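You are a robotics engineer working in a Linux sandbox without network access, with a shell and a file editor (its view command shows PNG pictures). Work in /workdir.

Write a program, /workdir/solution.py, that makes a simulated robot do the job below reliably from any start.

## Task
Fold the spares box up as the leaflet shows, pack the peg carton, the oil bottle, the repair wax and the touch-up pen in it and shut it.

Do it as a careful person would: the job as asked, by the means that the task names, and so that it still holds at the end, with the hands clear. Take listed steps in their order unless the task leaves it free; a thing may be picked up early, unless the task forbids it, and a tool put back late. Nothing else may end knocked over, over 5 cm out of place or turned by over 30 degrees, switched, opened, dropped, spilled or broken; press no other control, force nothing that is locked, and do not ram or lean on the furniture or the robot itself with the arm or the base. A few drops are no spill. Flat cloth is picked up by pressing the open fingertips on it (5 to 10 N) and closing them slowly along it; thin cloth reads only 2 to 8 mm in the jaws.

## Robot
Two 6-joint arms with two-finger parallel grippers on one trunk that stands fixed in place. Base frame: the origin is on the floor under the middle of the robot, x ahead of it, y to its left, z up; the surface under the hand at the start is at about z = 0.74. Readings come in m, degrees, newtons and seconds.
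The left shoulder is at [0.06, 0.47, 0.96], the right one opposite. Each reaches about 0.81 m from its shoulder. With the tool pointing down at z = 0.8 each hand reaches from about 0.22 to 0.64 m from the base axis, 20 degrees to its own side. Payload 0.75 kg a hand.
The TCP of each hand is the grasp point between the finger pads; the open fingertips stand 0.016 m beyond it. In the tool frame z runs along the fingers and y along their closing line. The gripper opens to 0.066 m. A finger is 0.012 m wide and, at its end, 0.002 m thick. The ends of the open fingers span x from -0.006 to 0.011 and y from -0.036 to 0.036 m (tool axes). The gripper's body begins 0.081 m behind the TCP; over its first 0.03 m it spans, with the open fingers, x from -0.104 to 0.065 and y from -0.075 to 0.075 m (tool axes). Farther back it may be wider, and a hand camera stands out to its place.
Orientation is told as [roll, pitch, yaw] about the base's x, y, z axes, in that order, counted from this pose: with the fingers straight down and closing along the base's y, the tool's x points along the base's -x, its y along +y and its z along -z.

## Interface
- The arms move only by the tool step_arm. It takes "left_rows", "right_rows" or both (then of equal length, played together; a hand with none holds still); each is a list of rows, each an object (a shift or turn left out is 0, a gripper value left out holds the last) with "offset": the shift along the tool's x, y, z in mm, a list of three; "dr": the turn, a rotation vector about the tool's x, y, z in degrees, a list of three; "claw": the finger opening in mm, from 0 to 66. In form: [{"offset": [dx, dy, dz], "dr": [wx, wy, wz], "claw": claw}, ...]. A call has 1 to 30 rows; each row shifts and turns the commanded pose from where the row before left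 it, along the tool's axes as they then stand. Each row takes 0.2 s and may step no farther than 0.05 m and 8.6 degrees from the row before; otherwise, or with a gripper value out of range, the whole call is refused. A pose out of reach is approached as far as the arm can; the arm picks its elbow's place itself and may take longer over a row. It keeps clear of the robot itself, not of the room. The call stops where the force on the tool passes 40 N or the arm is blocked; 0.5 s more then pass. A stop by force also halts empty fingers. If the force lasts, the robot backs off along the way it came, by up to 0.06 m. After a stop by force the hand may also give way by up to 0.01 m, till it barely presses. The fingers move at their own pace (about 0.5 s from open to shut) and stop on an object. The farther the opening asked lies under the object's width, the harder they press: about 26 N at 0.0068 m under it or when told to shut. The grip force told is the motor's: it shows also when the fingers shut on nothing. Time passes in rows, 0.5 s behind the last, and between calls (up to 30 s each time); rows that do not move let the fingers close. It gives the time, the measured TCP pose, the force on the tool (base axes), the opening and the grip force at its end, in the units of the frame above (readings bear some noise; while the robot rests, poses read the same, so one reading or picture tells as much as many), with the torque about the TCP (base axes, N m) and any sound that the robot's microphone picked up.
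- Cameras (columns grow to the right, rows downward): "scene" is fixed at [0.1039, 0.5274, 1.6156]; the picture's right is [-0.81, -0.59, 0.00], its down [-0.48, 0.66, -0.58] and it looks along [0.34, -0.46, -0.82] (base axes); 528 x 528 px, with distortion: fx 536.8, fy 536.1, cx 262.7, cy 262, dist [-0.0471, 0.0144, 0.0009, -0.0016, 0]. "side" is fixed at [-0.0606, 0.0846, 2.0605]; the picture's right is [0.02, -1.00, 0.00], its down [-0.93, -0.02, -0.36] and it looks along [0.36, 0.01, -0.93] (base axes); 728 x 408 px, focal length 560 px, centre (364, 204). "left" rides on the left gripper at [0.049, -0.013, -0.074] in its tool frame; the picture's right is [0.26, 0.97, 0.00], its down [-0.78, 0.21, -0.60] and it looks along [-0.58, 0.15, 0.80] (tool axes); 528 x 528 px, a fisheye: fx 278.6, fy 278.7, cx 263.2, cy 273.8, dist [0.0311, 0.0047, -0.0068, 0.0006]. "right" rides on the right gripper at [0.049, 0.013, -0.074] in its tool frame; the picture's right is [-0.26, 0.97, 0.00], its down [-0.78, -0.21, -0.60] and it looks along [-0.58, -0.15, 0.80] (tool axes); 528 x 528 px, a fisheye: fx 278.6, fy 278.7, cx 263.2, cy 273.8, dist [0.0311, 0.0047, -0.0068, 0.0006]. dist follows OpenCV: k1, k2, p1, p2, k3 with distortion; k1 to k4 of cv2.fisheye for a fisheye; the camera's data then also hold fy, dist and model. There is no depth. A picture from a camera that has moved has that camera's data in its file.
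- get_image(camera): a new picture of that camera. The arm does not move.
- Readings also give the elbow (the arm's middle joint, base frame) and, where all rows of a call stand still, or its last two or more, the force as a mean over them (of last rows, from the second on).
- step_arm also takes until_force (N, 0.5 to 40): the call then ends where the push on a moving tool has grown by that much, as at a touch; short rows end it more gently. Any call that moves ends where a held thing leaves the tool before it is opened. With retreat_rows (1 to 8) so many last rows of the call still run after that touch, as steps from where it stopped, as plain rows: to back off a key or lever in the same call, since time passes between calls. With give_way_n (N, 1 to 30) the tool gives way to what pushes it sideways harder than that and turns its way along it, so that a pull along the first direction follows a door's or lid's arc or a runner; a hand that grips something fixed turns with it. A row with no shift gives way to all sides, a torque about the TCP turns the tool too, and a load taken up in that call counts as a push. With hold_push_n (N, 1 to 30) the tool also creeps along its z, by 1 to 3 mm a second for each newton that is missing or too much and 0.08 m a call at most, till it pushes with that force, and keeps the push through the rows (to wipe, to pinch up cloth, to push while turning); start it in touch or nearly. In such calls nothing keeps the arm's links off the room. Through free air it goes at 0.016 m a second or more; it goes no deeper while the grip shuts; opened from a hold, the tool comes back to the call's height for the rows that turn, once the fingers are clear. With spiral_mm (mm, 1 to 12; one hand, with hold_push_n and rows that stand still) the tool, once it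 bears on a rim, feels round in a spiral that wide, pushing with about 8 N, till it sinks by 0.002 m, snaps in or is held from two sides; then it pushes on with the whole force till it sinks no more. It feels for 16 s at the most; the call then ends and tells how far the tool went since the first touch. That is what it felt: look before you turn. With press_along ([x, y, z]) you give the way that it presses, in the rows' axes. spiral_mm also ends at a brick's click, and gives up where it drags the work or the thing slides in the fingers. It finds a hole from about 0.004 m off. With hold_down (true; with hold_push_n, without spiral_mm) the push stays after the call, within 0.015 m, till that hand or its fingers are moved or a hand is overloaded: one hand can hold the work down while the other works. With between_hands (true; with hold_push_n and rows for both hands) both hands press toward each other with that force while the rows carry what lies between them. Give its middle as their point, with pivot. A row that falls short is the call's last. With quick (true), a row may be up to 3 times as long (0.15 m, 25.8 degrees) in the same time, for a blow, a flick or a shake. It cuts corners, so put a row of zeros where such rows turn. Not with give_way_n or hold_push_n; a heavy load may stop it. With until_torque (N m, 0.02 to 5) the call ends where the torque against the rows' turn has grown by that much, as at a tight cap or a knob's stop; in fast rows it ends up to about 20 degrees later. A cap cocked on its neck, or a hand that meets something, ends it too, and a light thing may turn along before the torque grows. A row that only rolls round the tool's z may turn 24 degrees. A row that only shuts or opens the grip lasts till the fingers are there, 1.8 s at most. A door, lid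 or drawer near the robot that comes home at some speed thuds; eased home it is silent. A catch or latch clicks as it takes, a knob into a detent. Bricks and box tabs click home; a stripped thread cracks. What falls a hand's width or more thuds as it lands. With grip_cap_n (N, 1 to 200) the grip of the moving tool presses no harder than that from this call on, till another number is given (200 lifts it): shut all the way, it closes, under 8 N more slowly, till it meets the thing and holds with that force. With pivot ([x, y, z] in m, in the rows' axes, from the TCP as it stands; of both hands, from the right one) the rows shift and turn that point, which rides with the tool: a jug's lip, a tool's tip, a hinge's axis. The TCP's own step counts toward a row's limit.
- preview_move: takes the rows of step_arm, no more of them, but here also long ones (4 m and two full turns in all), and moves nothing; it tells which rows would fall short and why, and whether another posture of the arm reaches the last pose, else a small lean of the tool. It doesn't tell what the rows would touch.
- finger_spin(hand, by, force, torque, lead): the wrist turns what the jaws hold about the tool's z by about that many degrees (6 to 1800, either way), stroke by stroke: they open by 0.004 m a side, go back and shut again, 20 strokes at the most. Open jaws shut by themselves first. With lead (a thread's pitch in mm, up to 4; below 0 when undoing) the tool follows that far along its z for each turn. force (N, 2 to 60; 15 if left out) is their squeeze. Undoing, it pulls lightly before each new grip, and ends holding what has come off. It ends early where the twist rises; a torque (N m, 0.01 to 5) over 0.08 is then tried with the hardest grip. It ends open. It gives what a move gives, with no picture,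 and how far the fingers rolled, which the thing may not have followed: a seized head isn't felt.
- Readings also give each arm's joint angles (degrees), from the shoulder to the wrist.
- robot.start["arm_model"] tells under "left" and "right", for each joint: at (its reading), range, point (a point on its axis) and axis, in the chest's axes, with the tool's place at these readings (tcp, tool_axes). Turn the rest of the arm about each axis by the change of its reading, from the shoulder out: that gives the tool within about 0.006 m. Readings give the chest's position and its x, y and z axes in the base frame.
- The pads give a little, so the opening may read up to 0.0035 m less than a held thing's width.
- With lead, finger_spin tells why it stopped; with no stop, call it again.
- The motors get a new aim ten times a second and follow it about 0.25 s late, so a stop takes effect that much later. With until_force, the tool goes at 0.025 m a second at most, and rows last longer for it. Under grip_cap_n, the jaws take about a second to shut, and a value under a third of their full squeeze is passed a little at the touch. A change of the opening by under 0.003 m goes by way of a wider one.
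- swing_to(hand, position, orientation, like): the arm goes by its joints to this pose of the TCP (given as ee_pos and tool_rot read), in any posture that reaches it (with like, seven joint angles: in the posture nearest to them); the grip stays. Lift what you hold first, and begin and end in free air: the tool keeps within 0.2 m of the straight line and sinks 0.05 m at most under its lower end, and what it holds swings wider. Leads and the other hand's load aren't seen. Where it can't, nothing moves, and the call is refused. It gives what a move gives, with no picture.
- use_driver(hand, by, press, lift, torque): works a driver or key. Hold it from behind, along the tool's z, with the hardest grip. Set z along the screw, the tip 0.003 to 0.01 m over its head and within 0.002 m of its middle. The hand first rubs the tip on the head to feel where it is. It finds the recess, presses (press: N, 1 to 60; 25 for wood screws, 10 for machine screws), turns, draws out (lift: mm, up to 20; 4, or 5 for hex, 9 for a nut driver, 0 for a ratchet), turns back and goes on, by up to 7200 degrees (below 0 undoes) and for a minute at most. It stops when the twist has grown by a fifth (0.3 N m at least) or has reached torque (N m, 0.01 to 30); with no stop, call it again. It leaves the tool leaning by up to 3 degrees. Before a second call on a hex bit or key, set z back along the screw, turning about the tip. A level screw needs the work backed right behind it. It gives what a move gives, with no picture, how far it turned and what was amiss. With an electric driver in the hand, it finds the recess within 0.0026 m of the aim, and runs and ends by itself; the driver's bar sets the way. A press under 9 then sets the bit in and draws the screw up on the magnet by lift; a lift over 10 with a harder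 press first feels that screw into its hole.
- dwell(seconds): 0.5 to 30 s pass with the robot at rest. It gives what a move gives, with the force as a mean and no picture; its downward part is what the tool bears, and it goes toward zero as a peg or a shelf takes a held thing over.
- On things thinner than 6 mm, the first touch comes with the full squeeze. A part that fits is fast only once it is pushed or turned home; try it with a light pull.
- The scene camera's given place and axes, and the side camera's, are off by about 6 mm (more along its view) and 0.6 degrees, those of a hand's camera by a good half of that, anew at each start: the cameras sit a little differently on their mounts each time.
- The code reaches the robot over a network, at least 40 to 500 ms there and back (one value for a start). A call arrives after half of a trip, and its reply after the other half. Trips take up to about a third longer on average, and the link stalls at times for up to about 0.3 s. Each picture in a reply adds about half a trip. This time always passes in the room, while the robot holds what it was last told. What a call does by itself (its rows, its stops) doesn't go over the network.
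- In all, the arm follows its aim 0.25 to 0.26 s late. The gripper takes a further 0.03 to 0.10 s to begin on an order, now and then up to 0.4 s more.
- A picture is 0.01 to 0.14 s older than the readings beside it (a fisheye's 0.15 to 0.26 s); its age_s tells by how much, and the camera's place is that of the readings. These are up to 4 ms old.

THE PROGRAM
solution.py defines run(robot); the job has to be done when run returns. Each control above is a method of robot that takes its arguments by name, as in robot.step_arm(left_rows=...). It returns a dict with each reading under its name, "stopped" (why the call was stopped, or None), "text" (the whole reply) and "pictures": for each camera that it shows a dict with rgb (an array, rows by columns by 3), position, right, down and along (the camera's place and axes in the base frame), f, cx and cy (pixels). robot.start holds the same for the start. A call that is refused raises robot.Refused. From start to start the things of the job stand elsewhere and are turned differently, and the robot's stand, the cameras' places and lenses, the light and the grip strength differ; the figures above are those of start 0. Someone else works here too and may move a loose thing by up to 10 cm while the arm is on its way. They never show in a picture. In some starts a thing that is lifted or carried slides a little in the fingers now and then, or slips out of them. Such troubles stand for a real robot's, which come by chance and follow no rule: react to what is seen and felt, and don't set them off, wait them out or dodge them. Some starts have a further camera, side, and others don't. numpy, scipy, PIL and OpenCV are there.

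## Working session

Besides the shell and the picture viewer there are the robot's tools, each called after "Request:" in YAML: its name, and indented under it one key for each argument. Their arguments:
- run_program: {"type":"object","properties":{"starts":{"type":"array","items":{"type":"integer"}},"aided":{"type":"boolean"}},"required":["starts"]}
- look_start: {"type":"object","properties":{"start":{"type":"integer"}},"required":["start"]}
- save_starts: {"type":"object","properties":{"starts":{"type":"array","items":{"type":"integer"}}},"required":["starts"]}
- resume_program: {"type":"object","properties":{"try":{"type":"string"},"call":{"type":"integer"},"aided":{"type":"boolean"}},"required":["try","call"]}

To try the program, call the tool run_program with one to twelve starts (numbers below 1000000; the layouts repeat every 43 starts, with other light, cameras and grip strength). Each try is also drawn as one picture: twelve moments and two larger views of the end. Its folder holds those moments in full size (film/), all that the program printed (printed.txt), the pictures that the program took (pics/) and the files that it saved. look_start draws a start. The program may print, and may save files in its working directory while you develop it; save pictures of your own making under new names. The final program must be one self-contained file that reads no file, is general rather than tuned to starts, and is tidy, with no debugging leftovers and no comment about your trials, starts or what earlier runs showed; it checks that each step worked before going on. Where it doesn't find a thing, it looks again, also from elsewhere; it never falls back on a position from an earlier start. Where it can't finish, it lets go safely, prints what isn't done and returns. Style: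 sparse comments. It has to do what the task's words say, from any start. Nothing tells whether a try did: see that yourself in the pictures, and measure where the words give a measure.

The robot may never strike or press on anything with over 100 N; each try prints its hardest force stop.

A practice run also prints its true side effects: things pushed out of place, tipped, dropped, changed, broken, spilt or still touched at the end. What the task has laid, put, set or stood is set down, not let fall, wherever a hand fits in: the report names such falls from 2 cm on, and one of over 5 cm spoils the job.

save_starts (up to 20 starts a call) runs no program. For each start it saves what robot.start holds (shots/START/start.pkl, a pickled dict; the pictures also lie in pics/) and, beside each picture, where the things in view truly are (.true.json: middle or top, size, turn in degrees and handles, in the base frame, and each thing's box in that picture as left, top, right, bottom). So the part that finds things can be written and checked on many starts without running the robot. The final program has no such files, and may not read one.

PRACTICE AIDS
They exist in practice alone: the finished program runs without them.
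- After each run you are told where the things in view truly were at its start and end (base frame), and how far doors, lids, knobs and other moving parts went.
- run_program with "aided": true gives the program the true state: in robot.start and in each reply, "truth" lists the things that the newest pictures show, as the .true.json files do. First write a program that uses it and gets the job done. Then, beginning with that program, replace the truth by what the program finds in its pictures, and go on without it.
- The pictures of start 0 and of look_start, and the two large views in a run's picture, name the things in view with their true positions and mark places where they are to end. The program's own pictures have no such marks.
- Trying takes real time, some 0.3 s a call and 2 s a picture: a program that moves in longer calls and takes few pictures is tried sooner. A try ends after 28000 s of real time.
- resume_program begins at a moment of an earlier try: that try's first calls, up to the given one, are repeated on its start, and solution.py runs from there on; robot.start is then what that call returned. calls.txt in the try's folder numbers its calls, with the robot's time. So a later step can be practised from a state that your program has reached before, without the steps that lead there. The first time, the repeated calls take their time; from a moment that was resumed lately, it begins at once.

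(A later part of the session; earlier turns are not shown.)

View /workdir/v/b.png

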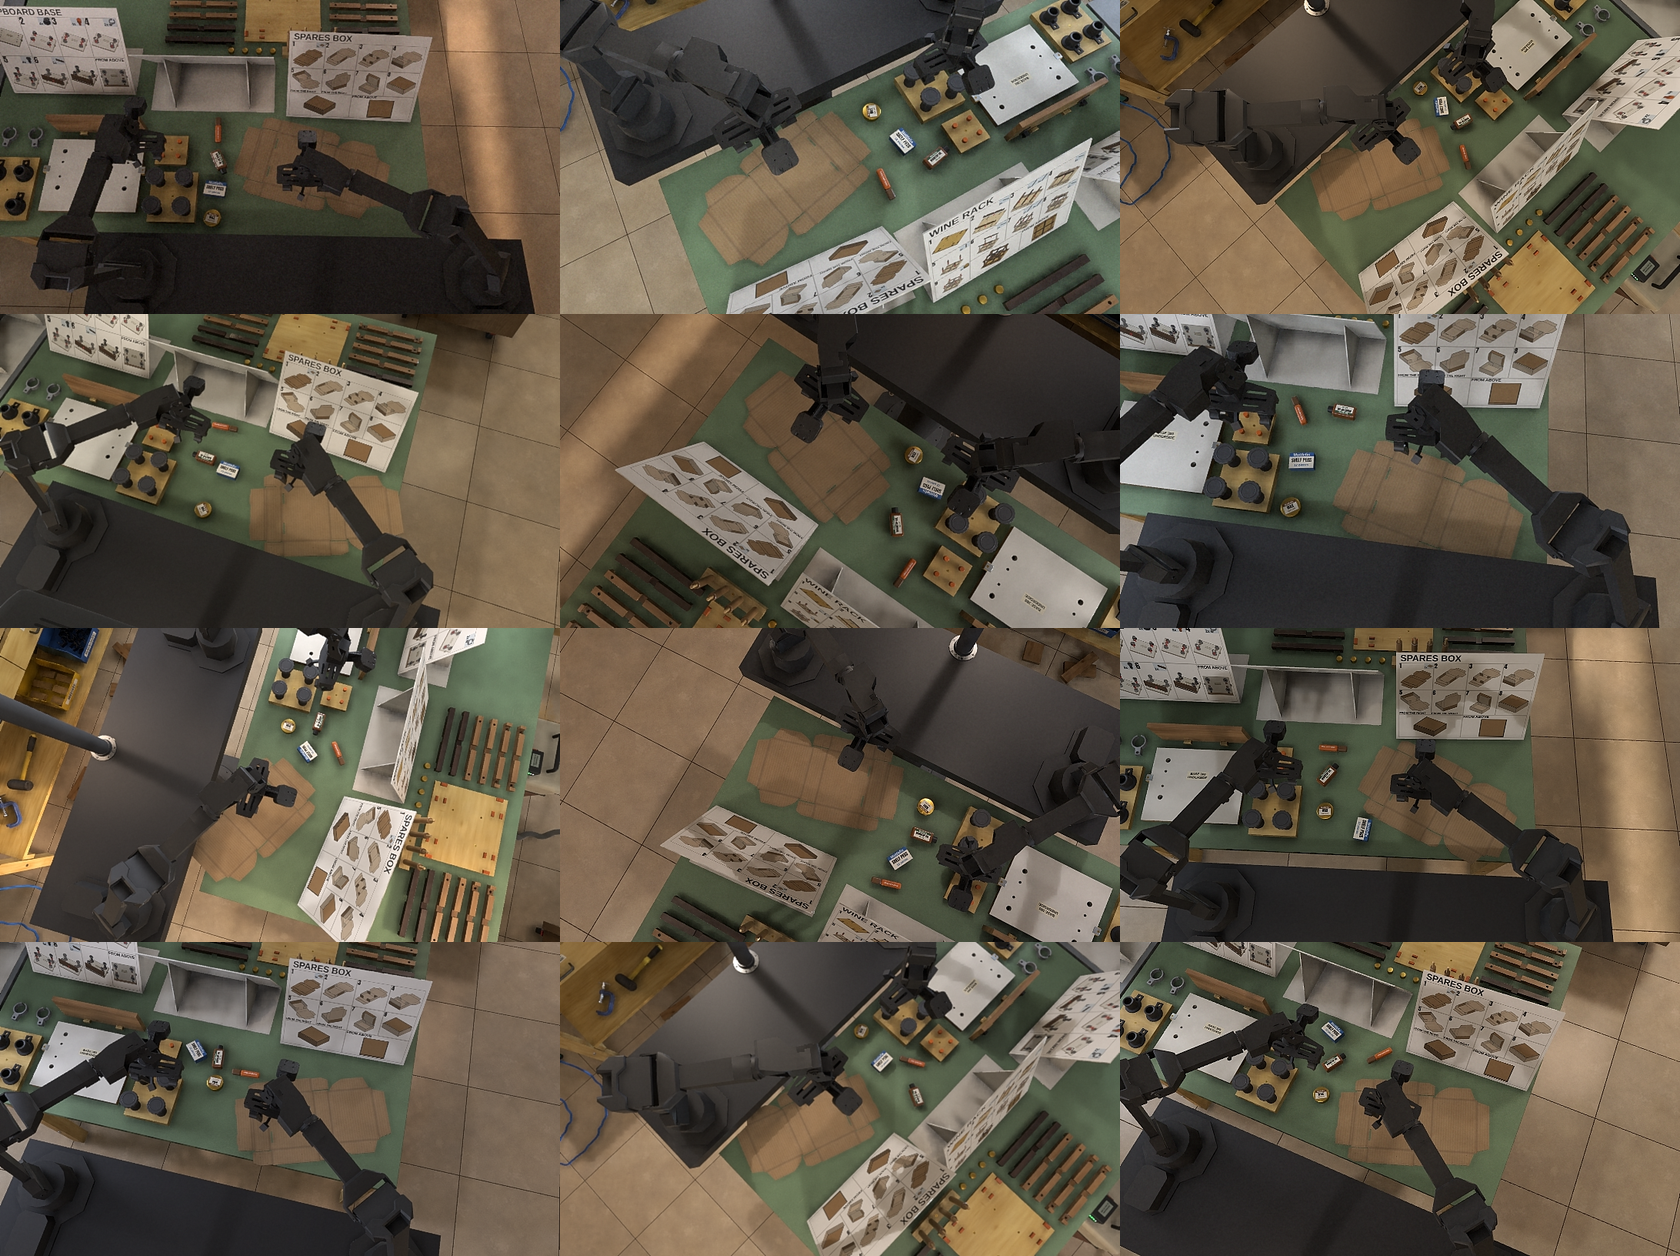

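```bash
cd /workdir && mkdir -p dev && cat > dev/u.py <<'E'
import json,glob,os,pickle,numpy as np,cv2
from PIL import Image
def load(s): return pickle.load(open(f'/workdir/shots/{s}/start.pkl','rb'))
def truth(s):
    th={}
    for f in glob.glob(f'/workdir/shots/{s}/pics/*.true.json'):
        for t in json.load(open(f))['things']: th[t['name']]=t
    return th
def loadpic(path):
    p=json.load(open(path.replace('.png','.json')))
    for k in ['position','right','down','along','dist']:
        if k in p: p[k]=np.array(p[k],float)
    p['rgb']=np.array(Image.open(path).convert('RGB'))
    return p
def project(p,P):
    P=np.asarray(P,float); d=P-p['position']
    x,y,z=d@p['right'],d@p['down'],d@p['along']
    m=p.get('model'); k=p.get('dist')
    if m=='fisheye':
        r=np.hypot(x,y)+1e-12; t=np.arctan2(r,z); t2=t*t
        td=t*(1+t2*(k[0]+t2*(k[1]+t2*(k[2]+t2*k[3])))); a,b=x/r*td,y/r*td
    else:
        a,b=x/z,y/z
        if k is not None:
            r2=a*a+b*b; f=1+r2*(k[0]+r2*(k[1]+r2*k[4]))
            a,b=a*f+2*k[2]*a*b+k[3]*(r2+2*a*a),b*f+k[2]*(r2+2*b*b)+2*k[3]*a*b
    return np.stack([p['f']*a+p['cx'],p.get('fy',p['f'])*b+p['cy']],-1)
def rect(p,c,yaw,xr,yr,z,res):
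    xs=np.arange(xr[0],xr[1],res); ys=np.arange(yr[0],yr[1],res)
    Y,X=np.meshgrid(ys,xs); a=np.radians(yaw)
    P=np.stack([c[0]+X*np.cos(a)-Y*np.sin(a),c[1]+X*np.sin(a)+Y*np.cos(a),np.full_like(X,z)],-1)
    uv=project(p,P).astype(np.float32)
    return cv2.remap(p['rgb'],uv[...,0],uv[...,1],cv2.INTER_CUBIC)
E
python3 -c "
import sys; sys.path.insert(0,'dev')
from u import *
d=load(1); b=truth(1)['spares box']
im=rect(d['pictures']['scene'],b['centre'],b['yaw'],(-.17,.17),(-.21,.36),.743,.0004)
Image.fromarray(im).save('v/a.png')
for s in range(20):
    d=load(s); print(s,d['left_ee_pos'],d['right_ee_pos'],d['pictures']['scene']['position'],d['pictures']['scene']['f'],d['pictures']['side']['position'],d['pictures']['right']['f'],d['pictures']['right']['rgb'].shape,d['pictures']['right'].get('model'),d['chest position'],d['arm_model']['right']['point'][1])
"
```

```text
0 [0.347, 0.4441, 0.9946] [0.2867, 0.0178, 0.9434] [0.1039 0.5274 1.6156] 536.8 [-0.0606  0.0846  2.0605] 278.6 (528, 528, 3) fisheye [-0.0002, 0.0002, 0.96] [0.06, -0.47, 0.0]
1 [0.3751, 0.1819, 1.0007] [0.357, -0.2166, 1.0691] [-0.0365  0.3167  1.5541] 583.5 [ 0.6625 -0.2199  1.7178] 278.6 (528, 528, 3) fisheye [-0.0001, -0.0001, 0.9599] [0.06, -0.47, 0.0]
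2 [0.3324, 0.1164, 0.9928] [0.3146, -0.1599, 1.035] [ 0.0376 -0.7568  1.409 ] 546.3 [ 0.4534 -0.2259  1.7426] 278.6 (528, 528, 3) fisheye [-0.0001, 0.0001, 0.9601] [0.06, -0.47, 0.0]
3 [0.3686, 0.1966, 1.0323] [0.3205, -0.1484, 1.0557] [ 0.0592 -0.7911  1.4224] 628.2 [-0.1036 -0.2355  2.0693] 278.6 (528, 528, 3) fisheye [-0.0001, 0.0001, 0.9601] [0.06, -0.47, 0.0]
4 [0.3291, 0.1278, 1.0018] [0.3724, -0.187, 1.0209] [ 0.1837 -0.7043  1.5298] 481.1 [ 0.5734 -0.0334  1.7612] 278.6 (528, 528, 3) fisheye [0.0001, -0.0, 0.96] [0.06, -0.47, 0.0]
5 [0.3701, 0.3252, 1.0094] [0.3499, -0.0396, 1.0143] [ 0.8993 -0.1934  1.5688] 480.1 [ 0.0623 -0.0236  1.7553] 278.6 (528, 528, 3) fisheye [-0.0001, 0.0, 0.96] [0.06, -0.47, 0.0]
6 [0.4525, 0.3736, 0.9798] [0.3518, -0.0179, 0.9848] [0.0628 0.4314 1.5952] 537.3 [ 0.4382 -0.0591  1.7688] 278.6 (528, 528, 3) fisheye [-0.0, 0.0, 0.9601] [0.06, -0.47, 0.0]
7 [0.4283, 0.2425, 0.9705] [0.2657, -0.1131, 1.075] [ 0.2189 -0.8013  1.4262] 494.2 [ 0.5705 -0.0212  2.1049] 278.6 (528, 528, 3) fisheye [0.0001, 0.0001, 0.96] [0.06, -0.47, 0.0]
8 [0.3855, 0.3011, 0.976] [0.3452, -0.0689, 0.9894] [ 0.2741 -0.6165  1.5232] 483.1 [ 0.047  -0.032   2.0569] 278.6 (528, 528, 3) fisheye [-0.0001, 0.0002, 0.96] [0.06, -0.47, 0.0]
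9 [0.385, 0.2164, 1.0016] [0.3372, -0.1013, 1.026] [ 0.1424 -0.9783  1.7117] 668.3 [ 0.0364 -0.1932  2.0716] 278.6 (528, 528, 3) fisheye [0.0002, -0.0, 0.9598] [0.06, -0.47, 0.0]
10 [0.3144, 0.1611, 1.0348] [0.3193, -0.1498, 1.0514] [ 0.1068 -0.8436  1.3284] 529.1 [ 0.4503 -0.2058  1.7445] 278.6 (528, 528, 3) fisheye [0.0, 0.0, 0.96] [0.06, -0.47, 0.0]
11 [0.4022, 0.2062, 0.9784] [0.3433, -0.0793, 0.9936] [ 0.3099 -0.795   1.3498] 486.4 [ 0.0806 -0.2308  2.0801] 278.6 (528, 528, 3) fisheye [0.0001, 0.0001, 0.9601] [0.06, -0.47, 0.0]
12 [0.3581, 0.2133, 1.0023] [0.2805, -0.0677, 1.0538] [ 0.1393 -0.6894  1.546 ] 547.5 [ 0.1959 -0.0954  1.7829] 278.6 (528, 528, 3) fisheye [-0.0001, 0.0002, 0.9599] [0.06, -0.47, 0.0]
13 [0.3221, 0.1437, 1.0602] [0.2714, -0.0992, 1.0592] [ 0.0335 -0.7336  1.3495] 475.3 [ 0.2132 -0.1517  1.7301] 278.6 (528, 528, 3) fisheye [-0.0, 0.0, 0.9601] [0.06, -0.47, 0.0]
14 [0.3259, 0.1367, 1.0435] [0.3272, -0.1314, 1.0061] [ 0.8093 -0.4525  1.4891] 496.7 [ 0.0677 -0.0682  1.7081] 278.6 (528, 528, 3) fisheye [-0.0, 0.0001, 0.9599] [0.06, -0.47, 0.0]
15 [0.3264, 0.1342, 1.0006] [0.3401, -0.0922, 0.9807] [ 0.2559 -0.8789  1.3397] 533.5 [ 0.4715 -0.0741  1.7602] 278.6 (528, 528, 3) fisheye [0.0002, -0.0, 0.9601] [0.06, -0.47, 0.0]
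16 [0.3743, 0.3402, 1.0515] [0.2827, -0.0568, 1.0639] [ 0.1672 -0.6784  1.4209] 535.2 [0.3924 0.0542 1.777 ] 278.6 (528, 528, 3) fisheye [-0.0001, -0.0, 0.9599] [0.06, -0.47, 0.0]
17 [0.3224, 0.1439, 1.052] [0.3339, -0.1091, 0.9858] [ 0.1594 -0.7785  1.4813] 590.8 [ 0.0874 -0.2186  1.7643] 278.6 (528, 528, 3) fisheye [-0.0002, 0.0, 0.9601] [0.06, -0.47, 0.0]
18 [0.3723, 0.1878, 0.9694] [0.3421, -0.0864, 1.0103] [ 0.2002 -0.7723  1.4547] 491.8 [0.0361 0.0186 1.6948] 278.6 (528, 528, 3) fisheye [0.0001, -0.0, 0.9599] [0.06, -0.47, 0.0]
19 [0.3768, 0.1791, 0.9933] [0.3914, -0.206, 0.9834] [ 0.1901 -0.7516  1.4628] 503.0 [ 7.7250e-01 -9.0000e-04  2.0362e+00] 278.6 (528, 528, 3) fisheye [-0.0, -0.0001, 0.9599] [0.06, -0.47, 0.0]
```

View /workdir/v/a.png

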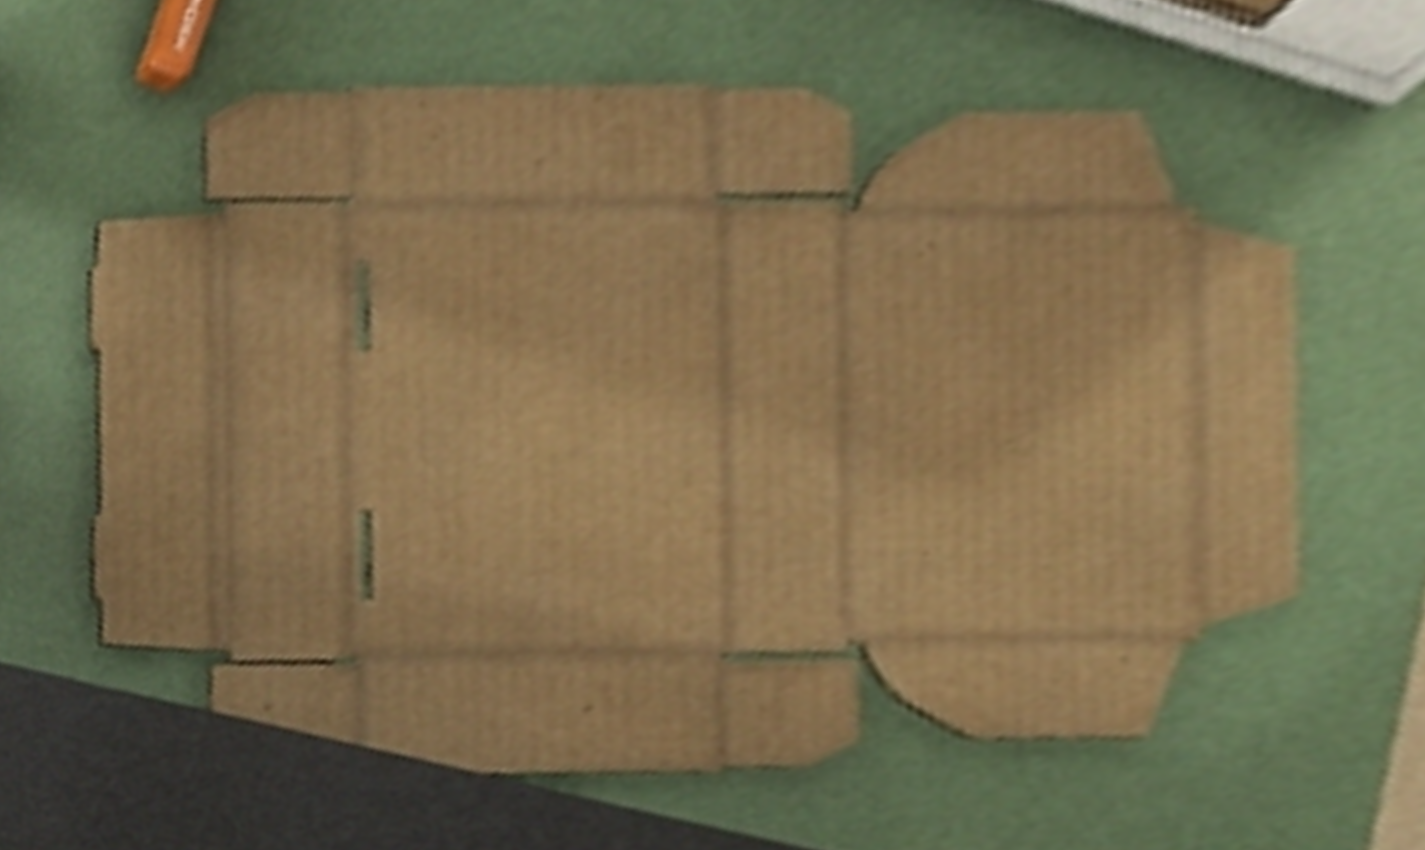

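```bash
cd /workdir && cat > dev/lib0.py <<'E'
import time, json, pickle, os
import numpy as np, cv2
from scipy.spatial.transform import Rotation as Rot
R0=np.diag([-1.,1,-1])
np.set_printoptions(precision=4,suppress=True,linewidth=160)
def rpy2R(r): return Rot.from_euler('xyz',r,degrees=True).as_matrix()@R0
def R2rpy(R): return Rot.from_matrix(R@R0).as_euler('xyz',degrees=True)
def pose(r,h): return np.array(r[h+'_ee_pos']),rpy2R(r[h+'_tool_rot'])
def rows_to(p,R,p1,R1,n=None,claw=None):
    rv=Rot.from_matrix(R.T@R1).as_rotvec()
    n=max(n or 1,int(np.ceil(np.linalg.norm(p1-p)/.04)),int(np.ceil(np.degrees(np.linalg.norm(rv))/8)))
    rows=[]
    for i in range(n):
        Ri=R@Rot.from_rotvec(rv*i/n).as_matrix()
        row={'offset':list(map(float,Ri.T@(p1-p)/n*1000)),'dr':list(map(float,np.degrees(rv)/n))}
        if claw is not None: row['claw']=claw
        rows.append(row)
    return rows
E
cat dev/lib0.py > solution.py; cat >> solution.py <<'E'
def run(robot):
    print([a for a in dir(robot) if not a.startswith('_')])
    r=robot.start
    print(r.keys()); print([t['name'] for t in r['truth']] if isinstance(r['truth'],list) else r['truth'])
    def st(**k):
        t=time.time(); r=robot.step_arm(**k); print('real',round(time.time()-t,2),list(r['pictures'].keys()),r['stopped'],r['time'],r['right_ee_pos'],r['right_tool_rot'],r['right_force'],r['left_ee_pos'],r['left_tool_rot'],r['left_force']); return r
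    r=st(right_rows=[{'offset':[0,0,0]}]); print(r['text']); print(r.keys())
    for i in range(3): r=st(right_rows=[{'offset':[0,0,0]}])
    for i in range(3):
        r=st(right_rows=[{'offset':[-20,0,0]}]*3)
        r=st(right_rows=[{'offset':[20,0,0]}]*3)
    print(r['text'])
    for i in range(6): r=st(right_rows=[{'offset':[0,0,-1]}])
    for i in range(6): r=st(right_rows=[{'offset':[0,0,1]}])
    pv=robot.preview_move(right_rows=[{'offset':[-600,0,0]}]); print(pv)
    r=st(right_rows=rows_to(*pose(r,'right'),np.array([.36,-.1,.95]),rpy2R([0,0,0])),left_rows=None) if False else st(right_rows=rows_to(*pose(r,'right'),np.array([.36,-.1,.95]),rpy2R([0,0,0])))
    t=time.time(); g=robot.get_image(camera='right'); print(time.time()-t,g.keys(),g['text']); print([t['name'] for t in g['truth']])
    r=robot.swing_to(hand='left',position=[.36,.08,.97],orientation=[0,-45,-90]); print(r['text'])
    g=robot.get_image(camera='left')
    g=robot.get_image(camera='scene')
    r=robot.swing_to(hand='right',position=[.36,-.1,.95],orientation=[0,0,90]); print(r['text'])
    g=robot.get_image(camera='left')
    r=st(right_rows=[{'claw':0}])
    g=robot.get_image(camera='left')
    g=robot.get_image(camera='right')
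    g=robot.get_image(camera='scene')
E
```

```text
(no output)
```

Request:
run_program:
  starts: [0]
  aided: true

```text
start 0: the program ran to its end; ended at 37 s after 34 calls; force stops 0; side effects: none; picture: runs/002_start0/film.png
truly, at the start (base frame, m): spares box middle [0.433, 0.044, 0.741], turned 166.0 degrees; peg carton middle [0.334, 0.289, 0.753], turned -97.0 degrees; spares box inside top [0.433, 0.042, 0.743], turned 166.0 degrees; oil bottle middle [0.425, 0.281, 0.753], turned -155.0 degrees; repair wax middle [0.241, 0.292, 0.751], turned -103.0 degrees; touch-up pen middle [0.543, 0.294, 0.748], turned 3.0 degrees; screw-in leg middle [0.35, 0.462, 0.789], turned -90.0 degrees; screw-in leg middle [0.35, 0.375, 0.789], turned -90.0 degrees; spares box right back ear middle [0.297, -0.025, 0.741], turned to 0.0 degrees (shut 90.0, open 0.0); spares box right side middle [0.321, 0.072, 0.741], turned to 0.0 degrees (shut 90.0, open 0.0); screw-in leg middle [0.26, 0.462, 0.789], turned -90.0 degrees; screw-in leg middle [0.26, 0.375, 0.789], turned -90.0 degrees; spares box right lid wing middle [0.283, -0.124, 0.741], turned to 0.0 degrees (shut 90.0, open 0.0); spares box back wall middle [0.409, -0.054, 0.741], turned to -0.0 degrees (shut 90.0, open 0.0); orange locking pin middle [0.44, 0.465, 0.759], turned -90.0 degrees; orange locking pin middle [0.44, 0.415, 0.759], turned -90.0 degrees
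truly, at the end (base frame, m): spares box middle [0.433, 0.044, 0.741], turned 166.0 degrees; peg carton middle [0.334, 0.289, 0.753], turned -97.0 degrees; spares box inside top [0.433, 0.042, 0.743], turned 166.0 degrees; oil bottle middle [0.425, 0.281, 0.753], turned -155.0 degrees; repair wax middle [0.241, 0.292, 0.751], turned -103.0 degrees; touch-up pen middle [0.543, 0.294, 0.748], turned 3.0 degrees; spares box lid middle [0.386, -0.147, 0.741], turned to 0.0 degrees (shut 90.0, open 0.0); spares box back wall middle [0.409, -0.054, 0.741], turned to -0.0 degrees (shut 90.0, open 0.0); spares box right lid wing middle [0.283, -0.124, 0.741], turned to 0.0 degrees (shut 90.0, open 0.0); spares box right back ear middle [0.297, -0.025, 0.741], turned to 0.0 degrees (shut 90.0, open 0.0); spares box right side middle [0.321, 0.072, 0.741], turned to 0.0 degrees (shut 90.0, open 0.0); spares box lid flap middle [0.364, -0.235, 0.741], turned to 0.0 degrees (shut 90.0, open 0.0); spares box right front ear middle [0.346, 0.171, 0.741], turned to -0.0 degrees (shut 90.0, open 0.0); spares box left lid wing middle [0.487, -0.175, 0.741], turned to 0.0 degrees (shut 90.0, open 0.0); spares box front wall middle [0.458, 0.142, 0.741], turned to -0.0 degrees (shut 90.0, open 0.0); spares box left back ear middle [0.521, -0.081, 0.741], turned to 0.0 degrees (shut 90.0, open 0.0)
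truly, parts that move: spares box right back ear turns from 90 (shut) to 0 (open) degrees: 0 at the start, 0 to 0 on the way, 0 at the end; spares box right side turns from 90 (shut) to 0 (open) degrees: 0 at the start, 0 to 0 on the way, 0 at the end; spares box right lid wing turns from 90 (shut) to 0 (open) degrees: 0 at the start, 0 to 0 on the way, 0 at the end; spares box back wall turns from 90 (shut) to 0 (open) degrees: -0 at the start, -0 to -0 on the way, -0 at the end; spares box right front ear turns from 90 (shut) to 0 (open) degrees: -0 at the start, -0 to -0 on the way, -0 at the end; spares box lid turns from 90 (shut) to 0 (open) degrees: 0 at the start, 0 to 0 on the way, 0 at the end; spares box lid flap turns from 90 (shut) to 0 (open) degrees: 0 at the start, 0 to 0 on the way, 0 at the end; spares box front wall turns from 90 (shut) to 0 (open) degrees: -0 at the start, -0 to -0 on the way, -0 at the end
'moves': 'turns', 'axis': [0.24, 0.97, 0.0], 'pivot': [0.301, -0.125, 0.741], 'now': 0.0, 'shut_open': [90.0, 0.0]}, {'name': 'orange locking pin', 'centre': [0.44, 0.465, 0.759], 'size': [0.014, 0.014, 0.028], 'yaw': -90.0, 'tilt': 0, 'foot_top_z': [0.745, 0.773]}, {'name': 'orange locking pin', 'centre': [0.44, 0.415, 0.759], 'size': [0.014, 0.014, 0.028], 'yaw': -90.0, 'tilt': 0, 'foot_top_z': [0.745, 0.773]}], 'pictures': {}}
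real 1.02 [] None 27.2 [0.3583, -0.1023, 0.9467] [0.0, 0.4, -0.3] [2.9, 3.0, 1.1] [0.3467, 0.4441, 0.9946] [-0.1, 0.8, 0.0] [0.6, 0.3, -0.2]
1.5370995998382568 dict_keys(['stopped', 'text', 'taken', 'truth', 'pictures']) taken
['spares box', 'peg carton', 'spares box inside', 'oil bottle', 'repair wax', 'touch-up pen', 'screw-in leg', 'screw-in leg', 'spares box lid', 'screw-in leg', 'spares box back wall', 'spares box right lid wing', 'screw-in leg', 'spares box right back ear', 'spares box lid flap', 'orange locking pin']
time: 29.9
left_ee_pos: [0.3562, 0.0843, 0.9617]
left_tool_rot: [-1.5, -44.0, -89.0]
left_force: [-1.8, 1.3, 0.3]
left_wrist_torque: [0.05, 0.05, -0.07]
left_grip_width: 0.0659
left_finger_force: 0.1
left_joint angles: [39.5, 12.0, 0.0, 104.9, 50.6, 44.7, -81.6]
left_elbow: [0.153, 0.393, 1.2409]
right_ee_pos: [0.358, -0.1026, 0.9468]
right_tool_rot: [0.0, 0.4, -0.2]
right_force: [2.8, 2.5, 0.0]
right_wrist_torque: [-0.06, 0.02, -0.01]
right_grip_width: 0.0659
right_finger_force: 0.1
right_joint angles: [50.8, 24.9, 0.0, 76.7, 0.3, 78.6, 50.9]
right_elbow: [0.1741, -0.3298, 1.2071]
chest position: [-0.0002, 0.0002, 0.96]
chest axes: [[1.0, 0.0, 0.0], [0.0, 1.0, 0.0], [0.0, 0.0, 1.0]]
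time: 33.1
left_ee_pos: [0.3569, 0.0837, 0.9617]
left_tool_rot: [-1.3, -44.0, -89.1]
left_force: [-1.2, 1.6, 0.0]
left_wrist_torque: [0.05, 0.03, -0.06]
left_grip_width: 0.0659
left_finger_force: 0.0
left_joint angles: [39.6, 12.1, 0.0, 104.8, 50.6, 44.7, -81.7]
left_elbow: [0.153, 0.393, 1.2409]
right_ee_pos: [0.3587, -0.1031, 0.9429]
right_tool_rot: [0.7, 0.9, 89.3]
right_force: [-1.9, -2.6, -0.5]
right_wrist_torque: [0.03, -0.02, 0.0]
right_grip_width: 0.0659
right_finger_force: 0.1
right_joint angles: [50.8, 25.6, 0.0, 76.3, -0.1, 79.2, -38.5]
right_elbow: [0.1762, -0.328, 1.2049]
chest position: [-0.0002, 0.0002, 0.96]
chest axes: [[1.0, 0.0, 0.0], [0.0, 1.0, 0.0], [0.0, 0.0, 1.0]]
real 1.03 [] None 35.1 [0.3587, -0.1028, 0.9429] [0.7, 0.8, 90.0] [-0.8, -2.1, 0.1] [0.3572, 0.0835, 0.9617] [-1.3, -44.1, -89.2] [-2.1, 1.3, 0.1]
```

```bash
cd /workdir && ls -R runs/002_start0 | head -60; cut -c1-420 runs/002_start0/printed.txt | grep -v "^left_\|^right_\|^chest" | head -40; head -8 runs/002_start0/calls.txt
```

```text
runs/002_start0:
calls.txt
film
film.png
pics
printed.txt
solution.py

runs/002_start0/film:
00_0s.png
01_5s.png
02_11s.png
03_11s.png
04_17s.png
05_22s.png
06_28s.png
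07_31s.png
08_36s.png
09_36s.png
10_36s.png
11_37s.png

runs/002_start0/pics:
000_left.json
000_left.png
000_right.json
000_right.png
000_scene.json
000_scene.png
000_side.json
000_side.png
029_right.json
029_right.png
032_left.json
032_left.png
033_scene.json
033_scene.png
035_left.json
035_left.png
037_left.json
037_left.png
038_right.json
038_right.png
040_scene.json
040_scene.png
['Refused', 'start']
dict_keys(['stopped', 'text', 'time', 'left_ee_pos', 'left_tool_rot', 'left_force', 'left_wrist_torque', 'left_grip_width', 'left_finger_force', 'left_joint angles', 'left_elbow', 'right_ee_pos', 'right_tool_rot', 'right_force', 'right_wrist_torque', 'right_grip_width', 'right_finger_force', 'right_joint angles', 'right_elbow', 'chest position', 'chest axes', 'truth', 'pictures', 'arm_model'])
['spares box', 'peg carton', 'spares box inside', 'oil bottle', 'repair wax', 'touch-up pen', 'screw-in leg', 'screw-in leg', 'spares box right back ear', 'spares box right side', 'screw-in leg', 'screw-in leg', 'spares box right lid wing', 'spares box back wall', 'orange locking pin', 'orange locking pin']
real 0.85 [] None 0.9 [0.2864, 0.017, 0.944] [-1.2, 0.5, 0.3] [-2.8, -4.5, -0.6] [0.347, 0.4441, 0.9946] [-0.1, 0.7, 0.0] [0.2, -0.3, -0.3]
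time: 0.9
right joints allow a turn about the tool's z of: [110.0, -240.0]
dict_keys(['stopped', 'text', 'time', 'left_ee_pos', 'left_tool_rot', 'left_force', 'left_mean force', 'left_wrist_torque', 'left_grip_width', 'left_finger_force', 'left_joint angles', 'left_elbow', 'right_ee_pos', 'right_tool_rot', 'right_force', 'right_mean force', 'right_wrist_torque', 'right_grip_width', 'right_finger_force', 'right_joint angles', 'right_elbow', "right joints allow a turn about the tool's z of", 
real 0.9 [] None 2.0 [0.2864, 0.0171, 0.9441] [-1.2, 0.5, 0.3] [-2.4, -3.9, -0.8] [0.347, 0.4441, 0.9946] [-0.1, 0.7, 0.0] [0.6, -0.1, 1.0]
real 0.79 [] None 3.0 [0.2864, 0.0171, 0.9441] [-1.1, 0.5, 0.3] [-1.9, -4.2, -1.5] [0.3469, 0.4441, 0.9946] [-0.1, 0.7, 0.0] [-0.7, 0.4, -0.4]
real 0.68 [] None 4.0 [0.2865, 0.0172, 0.9442] [-1.1, 0.5, 0.3] [-1.0, -3.3, -0.1] [0.3469, 0.4441, 0.9946] [-0.1, 0.7, 0.0] [-0.6, 1.0, -0.1]
real 0.94 [] None 5.4 [0.3468, 0.017, 0.947] [-0.9, 0.5, 0.1] [-2.8, -5.2, -1.4] [0.3469, 0.4441, 0.9946] [-0.1, 0.7, 0.0] [-0.1, 0.3, 0.2]
real 1.37 [] None 7.0 [0.288, 0.0188, 0.9341] [-2.2, 1.0, 0.5] [3.4, 8.0, 0.0] [0.3468, 0.4441, 0.9946] [-0.1, 0.7, 0.0] [-0.5, -1.2, 0.4]
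real 1.28 [] None 8.4 [0.3465, 0.0187, 0.9464] [-1.0, 0.5, 0.1] [-2.8, -4.6, -1.3] [0.3468, 0.4441, 0.9946] [-0.1, 0.7, 0.0] [0.3, -0.2, 0.1]
real 0.95 [] None 9.8 [0.2867, 0.0186, 0.9344] [-2.1, 0.9, 0.5] [3.0, 6.7, 1.7] [0.3468, 0.4441, 0.9946] [-0.1, 0.7, 0.0] [-0.5, 0.2, -0.2]
real 0.9 [] None 11.2 [0.3462, 0.0169, 0.9453] [-1.0, 0.5, 0.1] [-2.7, -5.0, -1.2] [0.3468, 0.4441, 0.9946] [-0.1, 0.7, 0.0] [-0.7, 0.3, 0.7]
real 1.35 [] None 12.7 [0.2862, 0.0181, 0.9335] [-2.1, 0.9, 0.5] [2.6, 6.8, -0.3] [0.3468, 0.4441, 0.9946] [-0.1, 0.7, 0.0] [0.7, -0.2, 1.1]
time: 12.7
right joints allow a turn about the tool's z of: [110.0, -240.0]
real 0.62 [] None 13.7 [0.2859, 0.0176, 0.9332] [-2.2, 1.0, 0.4] [2.7, 5.1, -0.6] [0.3467, 0.4441, 0.9946] [-0.1, 0.7, 0.0] [-0.4, 0.1, 0.4]
real 0.69 [] None 14.8 [0.2856, 0.0169, 0.9337] [-2.3, 1.0, 0.4] [0.8, 3.3, -0.3] [0.3467, 0.4441, 0.9946] [-0.1, 0.7, 0.0] [0.5, 1.1, 0.1]
real 0.57 [] None 15.8 [0.286, 0.0177, 0.9364] [-1.9, 0.8, 0.4] [3.1, 6.2, 0.6] [0.3467, 0.4441, 0.9946] [-0.1, 0.7, 0.0] [-0.2, 0.0, -0.1]
real 0.6 [] None 16.9 [0.286, 0.0177, 0.9366] [-1.9, 0.8, 0.4] [2.1, 3.4, 0.0] [0.3467, 0.4441, 0.9946] [-0.1, 0.7, 0.0] [-0.2, -0.1, 0.5]
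real 1.03 [] None 18.0 [0.2858, 0.0172, 0.9369] [-2.0, 0.9, 0.4] [0.5, 2.2, -1.0] [0.3467, 0.4441, 0.9946] [-0.1, 0.7, 0.0] [0.7, -0.5, -0.4]
real 0.63 [] None 19.1 [0.2857, 0.0169, 0.9374] [-2.0, 0.9, 0.4] [0.5, 1.3, -1.5] [0.3467, 0.4441, 0.9946] [-0.1, 0.7, 0.0] [0.3, -0.6, 0.1]
real 0.8 [] None 20.2 [0.2856, 0.0169, 0.938] [-2.0, 0.9, 0.4] [1.5, 2.4, -1.0] [0.3467, 0.4441, 0.9946] [-0.1, 0.7, 0.0] [0.3, -0.4, 0.2]
real 0.91 [] None 21.2 [0.2857, 0.0171, 0.9383] [-1.9, 0.9, 0.4] [0.7, 2.5, -1.6] [0.3467, 0.4441, 0.9946] [-0.1, 0.7, 0.0] [-0.1, -0.1, 0.8]
real 0.68 [] None 22.2 [0.2858, 0.0174, 0.9385] [-1.8, 0.8, 0.4] [1.4, 3.0, -0.6] [0.3467, 0.4441, 0.9946] [-0.1, 0.8, 0.0] [-0.1, -0.4, -0.4]
real 0.9 [] None 23.2 [0.2859, 0.0174, 0.9389] [-1.7, 0.8, 0.4] [0.6, 1.5, -0.1] [0.3467, 0.4441, 0.9946] [-0.1, 0.8, 0.0] [0.7, 0.5, -0.3]
real 0.66 [] None 24.3 [0.286, 0.0176, 0.9391] [-1.7, 0.7, 0.4] [1.5, 1.5, -0.3] [0.3467, 0.4441, 0.9946] [-0.1, 0.8, 0.0] [0.8, -0.7, 1.0]
real 0.64 [] None 25.3 [0.2864, 0.0186, 0.9391] [-1.4, 0.6, 0.4] [1.8, 5.0, 0.5] [0.3467, 0.4441, 0.9946] [-0.1, 0.8, 0.0] [-0.4, 0.0, -0.5]
{'stopped': None, 'text': 'right hand would fall short: row 1 (row 1: the arm is stretched; short by 0.525 m and 0.0 degrees; no clear posture reaches the last pose from here)', 'right hand would fall short': 'row 1 (row 1: the arm is stretched; short by 0.525 m and 0.0 degrees; no clear posture reaches the last pose from here)', 'truth': [{'name': 'spares box', 'centre': [0.433, 0.044, 0.741], 'size': [0.183, 0.153,
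real 1.02 [] None 27.2 [0.3583, -0.1023, 0.9467] [0.0, 0.4, -0.3] [2.9, 3.0, 1.1] [0.3467, 0.4441, 0.9946] [-0.1, 0.8, 0.0] [0.6, 0.3, -0.2]
1.5370995998382568 dict_keys(['stopped', 'text', 'taken', 'truth', 'pictures']) taken
['spares box', 'peg carton', 'spares box inside', 'oil bottle', 'repair wax', 'touch-up pen', 'screw-in leg', 'screw-in leg', 'spares box lid', 'screw-in leg', 'spares box back wall', 'spares box right lid wing', 'screw-in leg', 'spares box right back ear', 'spares box lid flap', 'orange locking pin']
time: 29.9
time: 33.1
real 1.03 [] None 35.1 [0.3587, -0.1028, 0.9429] [0.7, 0.8, 90.0] [-0.8, -2.1, 0.1] [0.3572, 0.0835, 0.9617] [-1.3, -44.1, -89.2] [-2.1, 1.3, 0.1]
1 0.9 s step_arm
2 2.0 s step_arm
3 3.0 s step_arm
4 4.0 s step_arm
5 5.4 s step_arm
6 7.0 s step_arm
7 8.4 s step_arm
8 9.8 s step_arm
```

```bash
cd /workdir && cat > dev/mont.py <<'E'
import sys
from PIL import Image, ImageDraw
out,cols,size=sys.argv[1],int(sys.argv[2]),int(sys.argv[3]); fs=sys.argv[4:]
ims=[Image.open(f).convert('RGB') for f in fs]
h=max(int(i.height*size/i.width) for i in ims)
W=Image.new('RGB',(cols*size,((len(fs)+cols-1)//cols)*h))
for k,(i,f) in enumerate(zip(ims,fs)):
    i=i.resize((size,int(i.height*size/i.width)),Image.LANCZOS); ImageDraw.Draw(i).text((3,3),f.split('/')[-1],fill=(255,255,0))
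    W.paste(i,((k%cols)*size,(k//cols)*h))
W.save(out)
E
python3 dev/mont.py v/a.png 3 560 runs/002_start0/pics/{029_right,032_left,035_left,037_left,038_right,040_scene}.png; python3 -c "
from PIL import Image; print(Image.open('runs/002_start0/film.png').size, Image.open('runs/002_start0/film/11_37s.png').size)"
```

```text
(1280, 1000) (640, 400)
```

View /workdir/v/a.png

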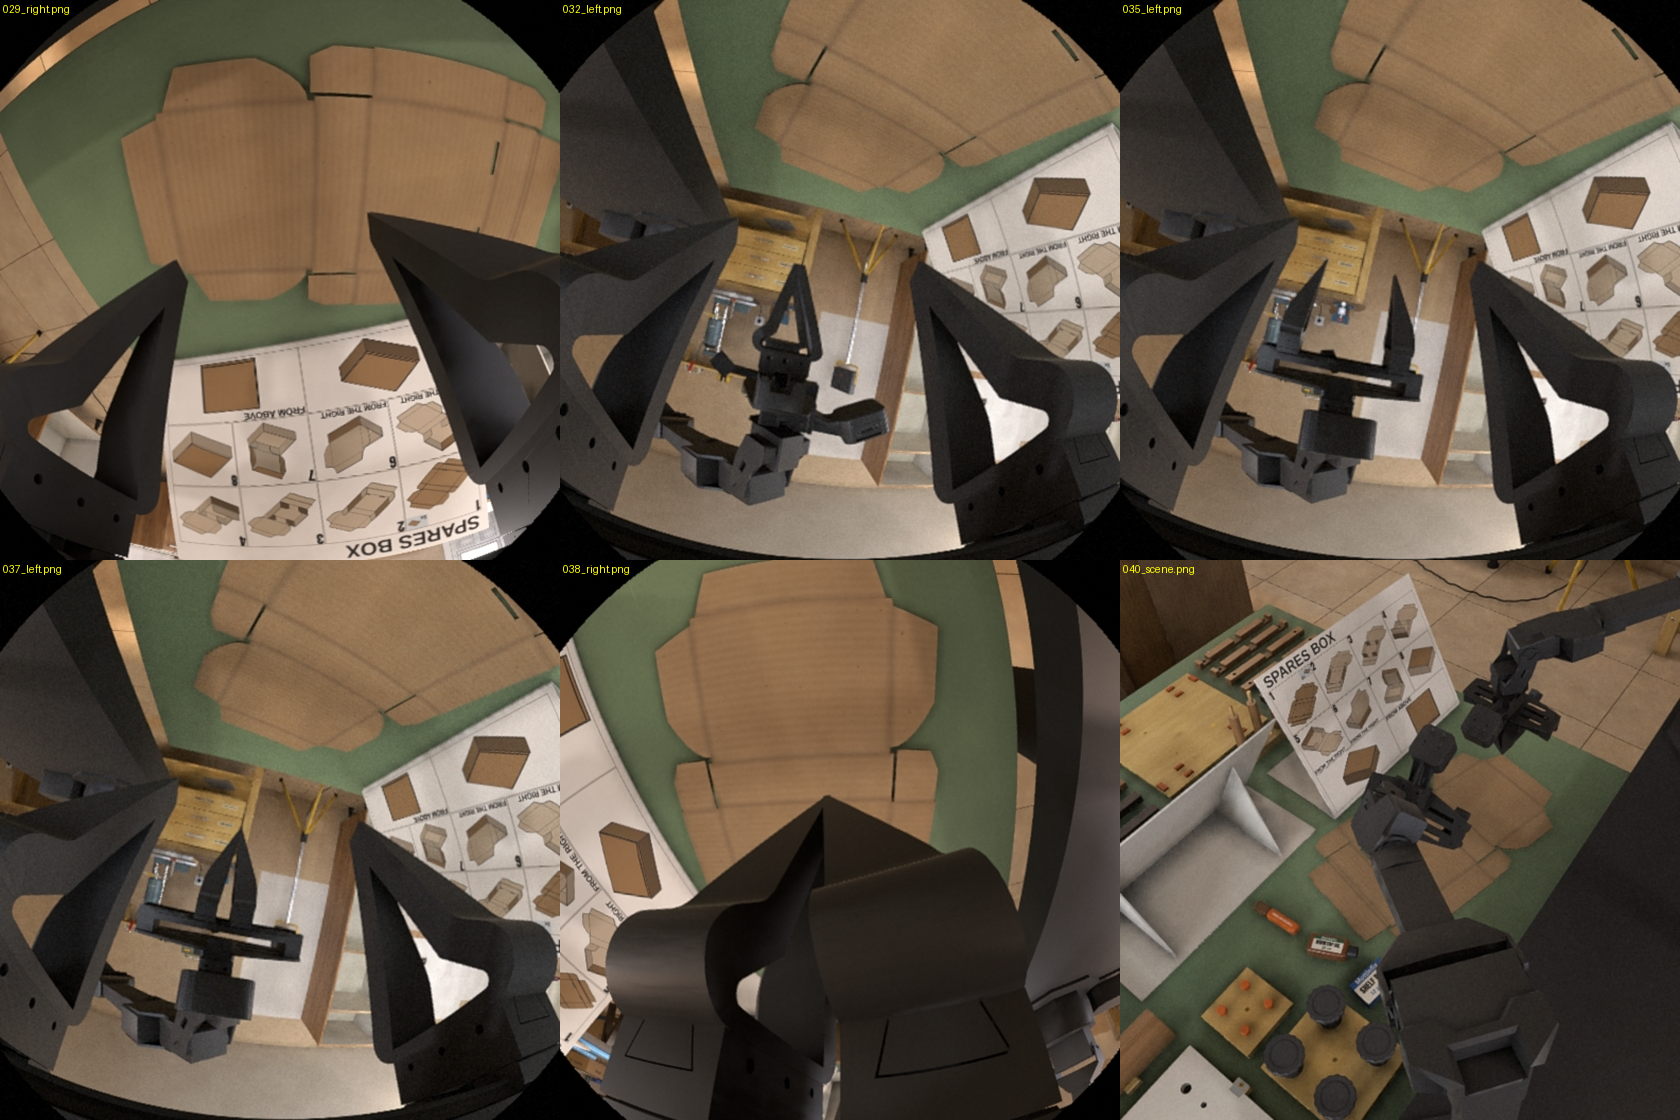

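View /workdir/runs/002_start0/film.png

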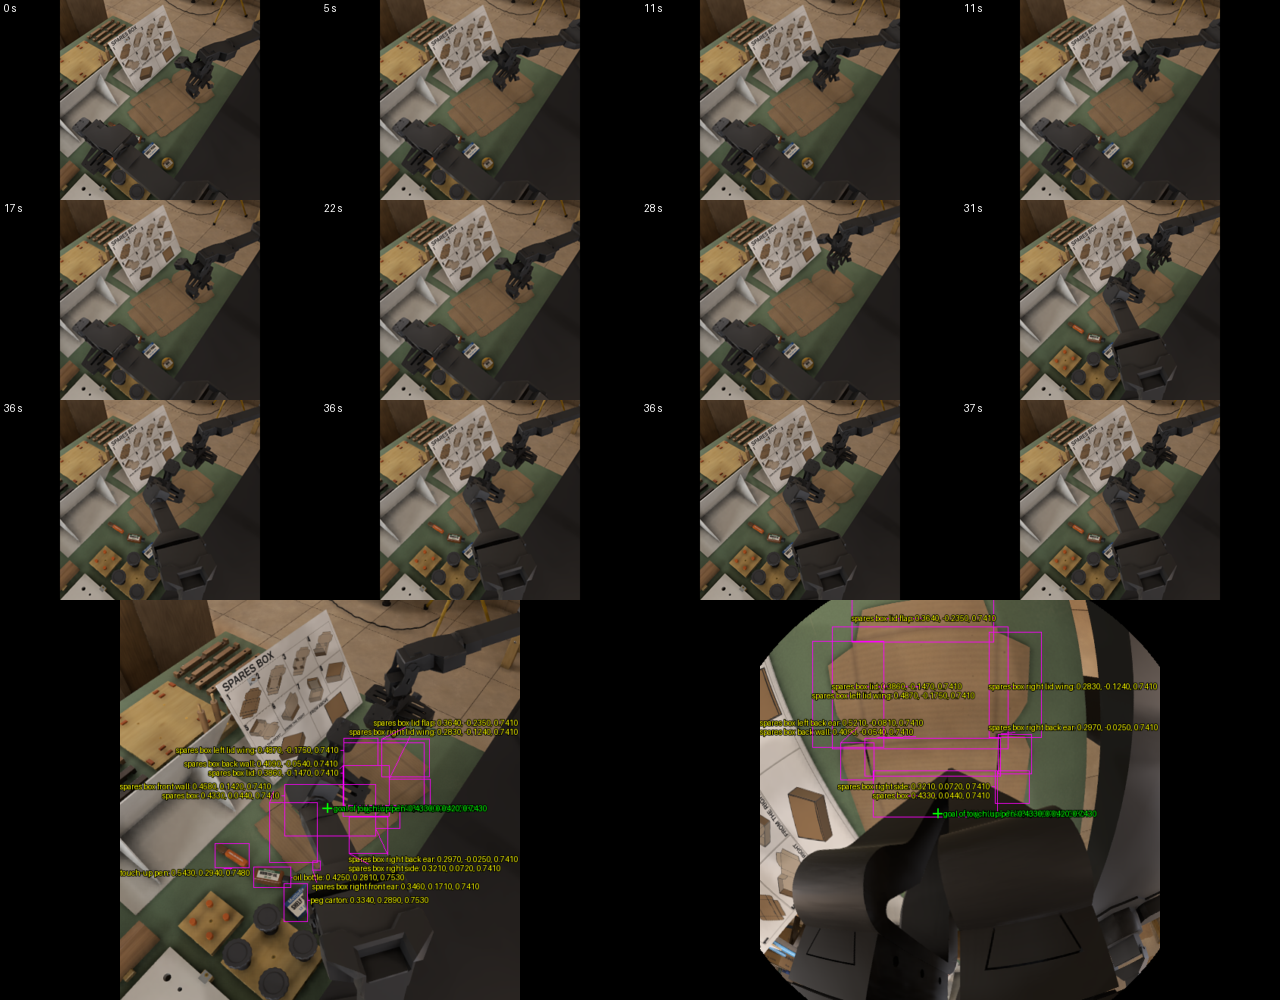

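```bash
cd /workdir && cat >> dev/lib0.py <<'E'
class Bot:
    def __init__(s,robot):
        s.robot=robot; s.r=robot.start; s.cmd={h:pose(s.r,h) for h in('left','right')}; s.log=[]
    def go(s,left=None,right=None,n=None,claw={},**kw):
        T={h:t for h,t in(('left',left),('right',right)) if t is not None}
        n=max(len(rows_to(*s.cmd[h],np.array(t[0],float),t[1],n)) for h,t in T.items())
        a={h+'_rows':rows_to(*s.cmd[h],np.array(t[0],float),t[1],n,claw.get(h)) for h,t in T.items()}
        s.r=s.robot.step_arm(**a,**kw)
        for h,t in T.items(): s.cmd[h]=(np.array(t[0],float),t[1])
        if s.r['stopped']: print('STOP',s.r['stopped'])
        s.rec('go'); return s.r
    def path(s,h,pts,R=None,**kw):
        p,Rc=s.cmd[h]; rows=[]
        for q in pts:
            rows+=rows_to(p,Rc,np.array(q),Rc); p=np.array(q)
        s.r=s.robot.step_arm(**{h+'_rows':rows},**kw); s.cmd[h]=(p,Rc)
        if s.r['stopped']: print('STOP',s.r['stopped'])
        s.rec('path'); return s.r
    def rec(s,tag):
        s.log.append(dict(tag=tag,cmd=dict(s.cmd),r={k:v for k,v in s.r.items() if k!='pictures'}))
    def pic(s,c):
        g=s.robot.get_image(camera=c); s.log.append(dict(tag='pic',cam=c,pic=g['pictures'][c],truth=g.get('truth'),r={k:v for k,v in s.r.items() if k!='pictures'})); return g
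    def save(s): pickle.dump(s.log,open('log.pkl','wb'))
def angles(r): return {t['name'][11:]:t['now'] for t in r['truth'] if 'now' in t and abs(t['now'])>.5}
def boxpose(r):
    for t in r['truth']:
        if t['name']=='spares box': return t['centre'],t['yaw'],t['tilt']
E
cat dev/lib0.py > solution.py; cat >> solution.py <<'E'
def run(robot):
    b=Bot(robot); rng=np.random.default_rng(1)
    c,yaw,_=boxpose(robot.start)
    for h,o,sg in(('right','left',-1),('left','right',1)):
        b.go(**{o:([.33,-sg*.42,1.05],rpy2R([0,0,0]))})
        for i in range(16):
            p=np.array([c[0]+rng.uniform(-.06,.04),c[1]-.04+sg*.02+rng.uniform(-.08,.08),rng.uniform(.80,.92)])
            R=Rot.from_rotvec(np.radians([-sg*rng.uniform(-10,35),rng.uniform(-20,15),0])).as_matrix()@rpy2R([0,0,-sg*rng.uniform(-20,120)])
            r=b.go(**{h:(p,R)})
            if i%2: b.r=robot.dwell(seconds=1.0); b.rec('dwell')
            else:
                b.go(**{h:(p+rng.uniform(-.015,.015,3),R)},n=3)
            b.pic(h)
    b.save()
E
```

```text
(no output)
```

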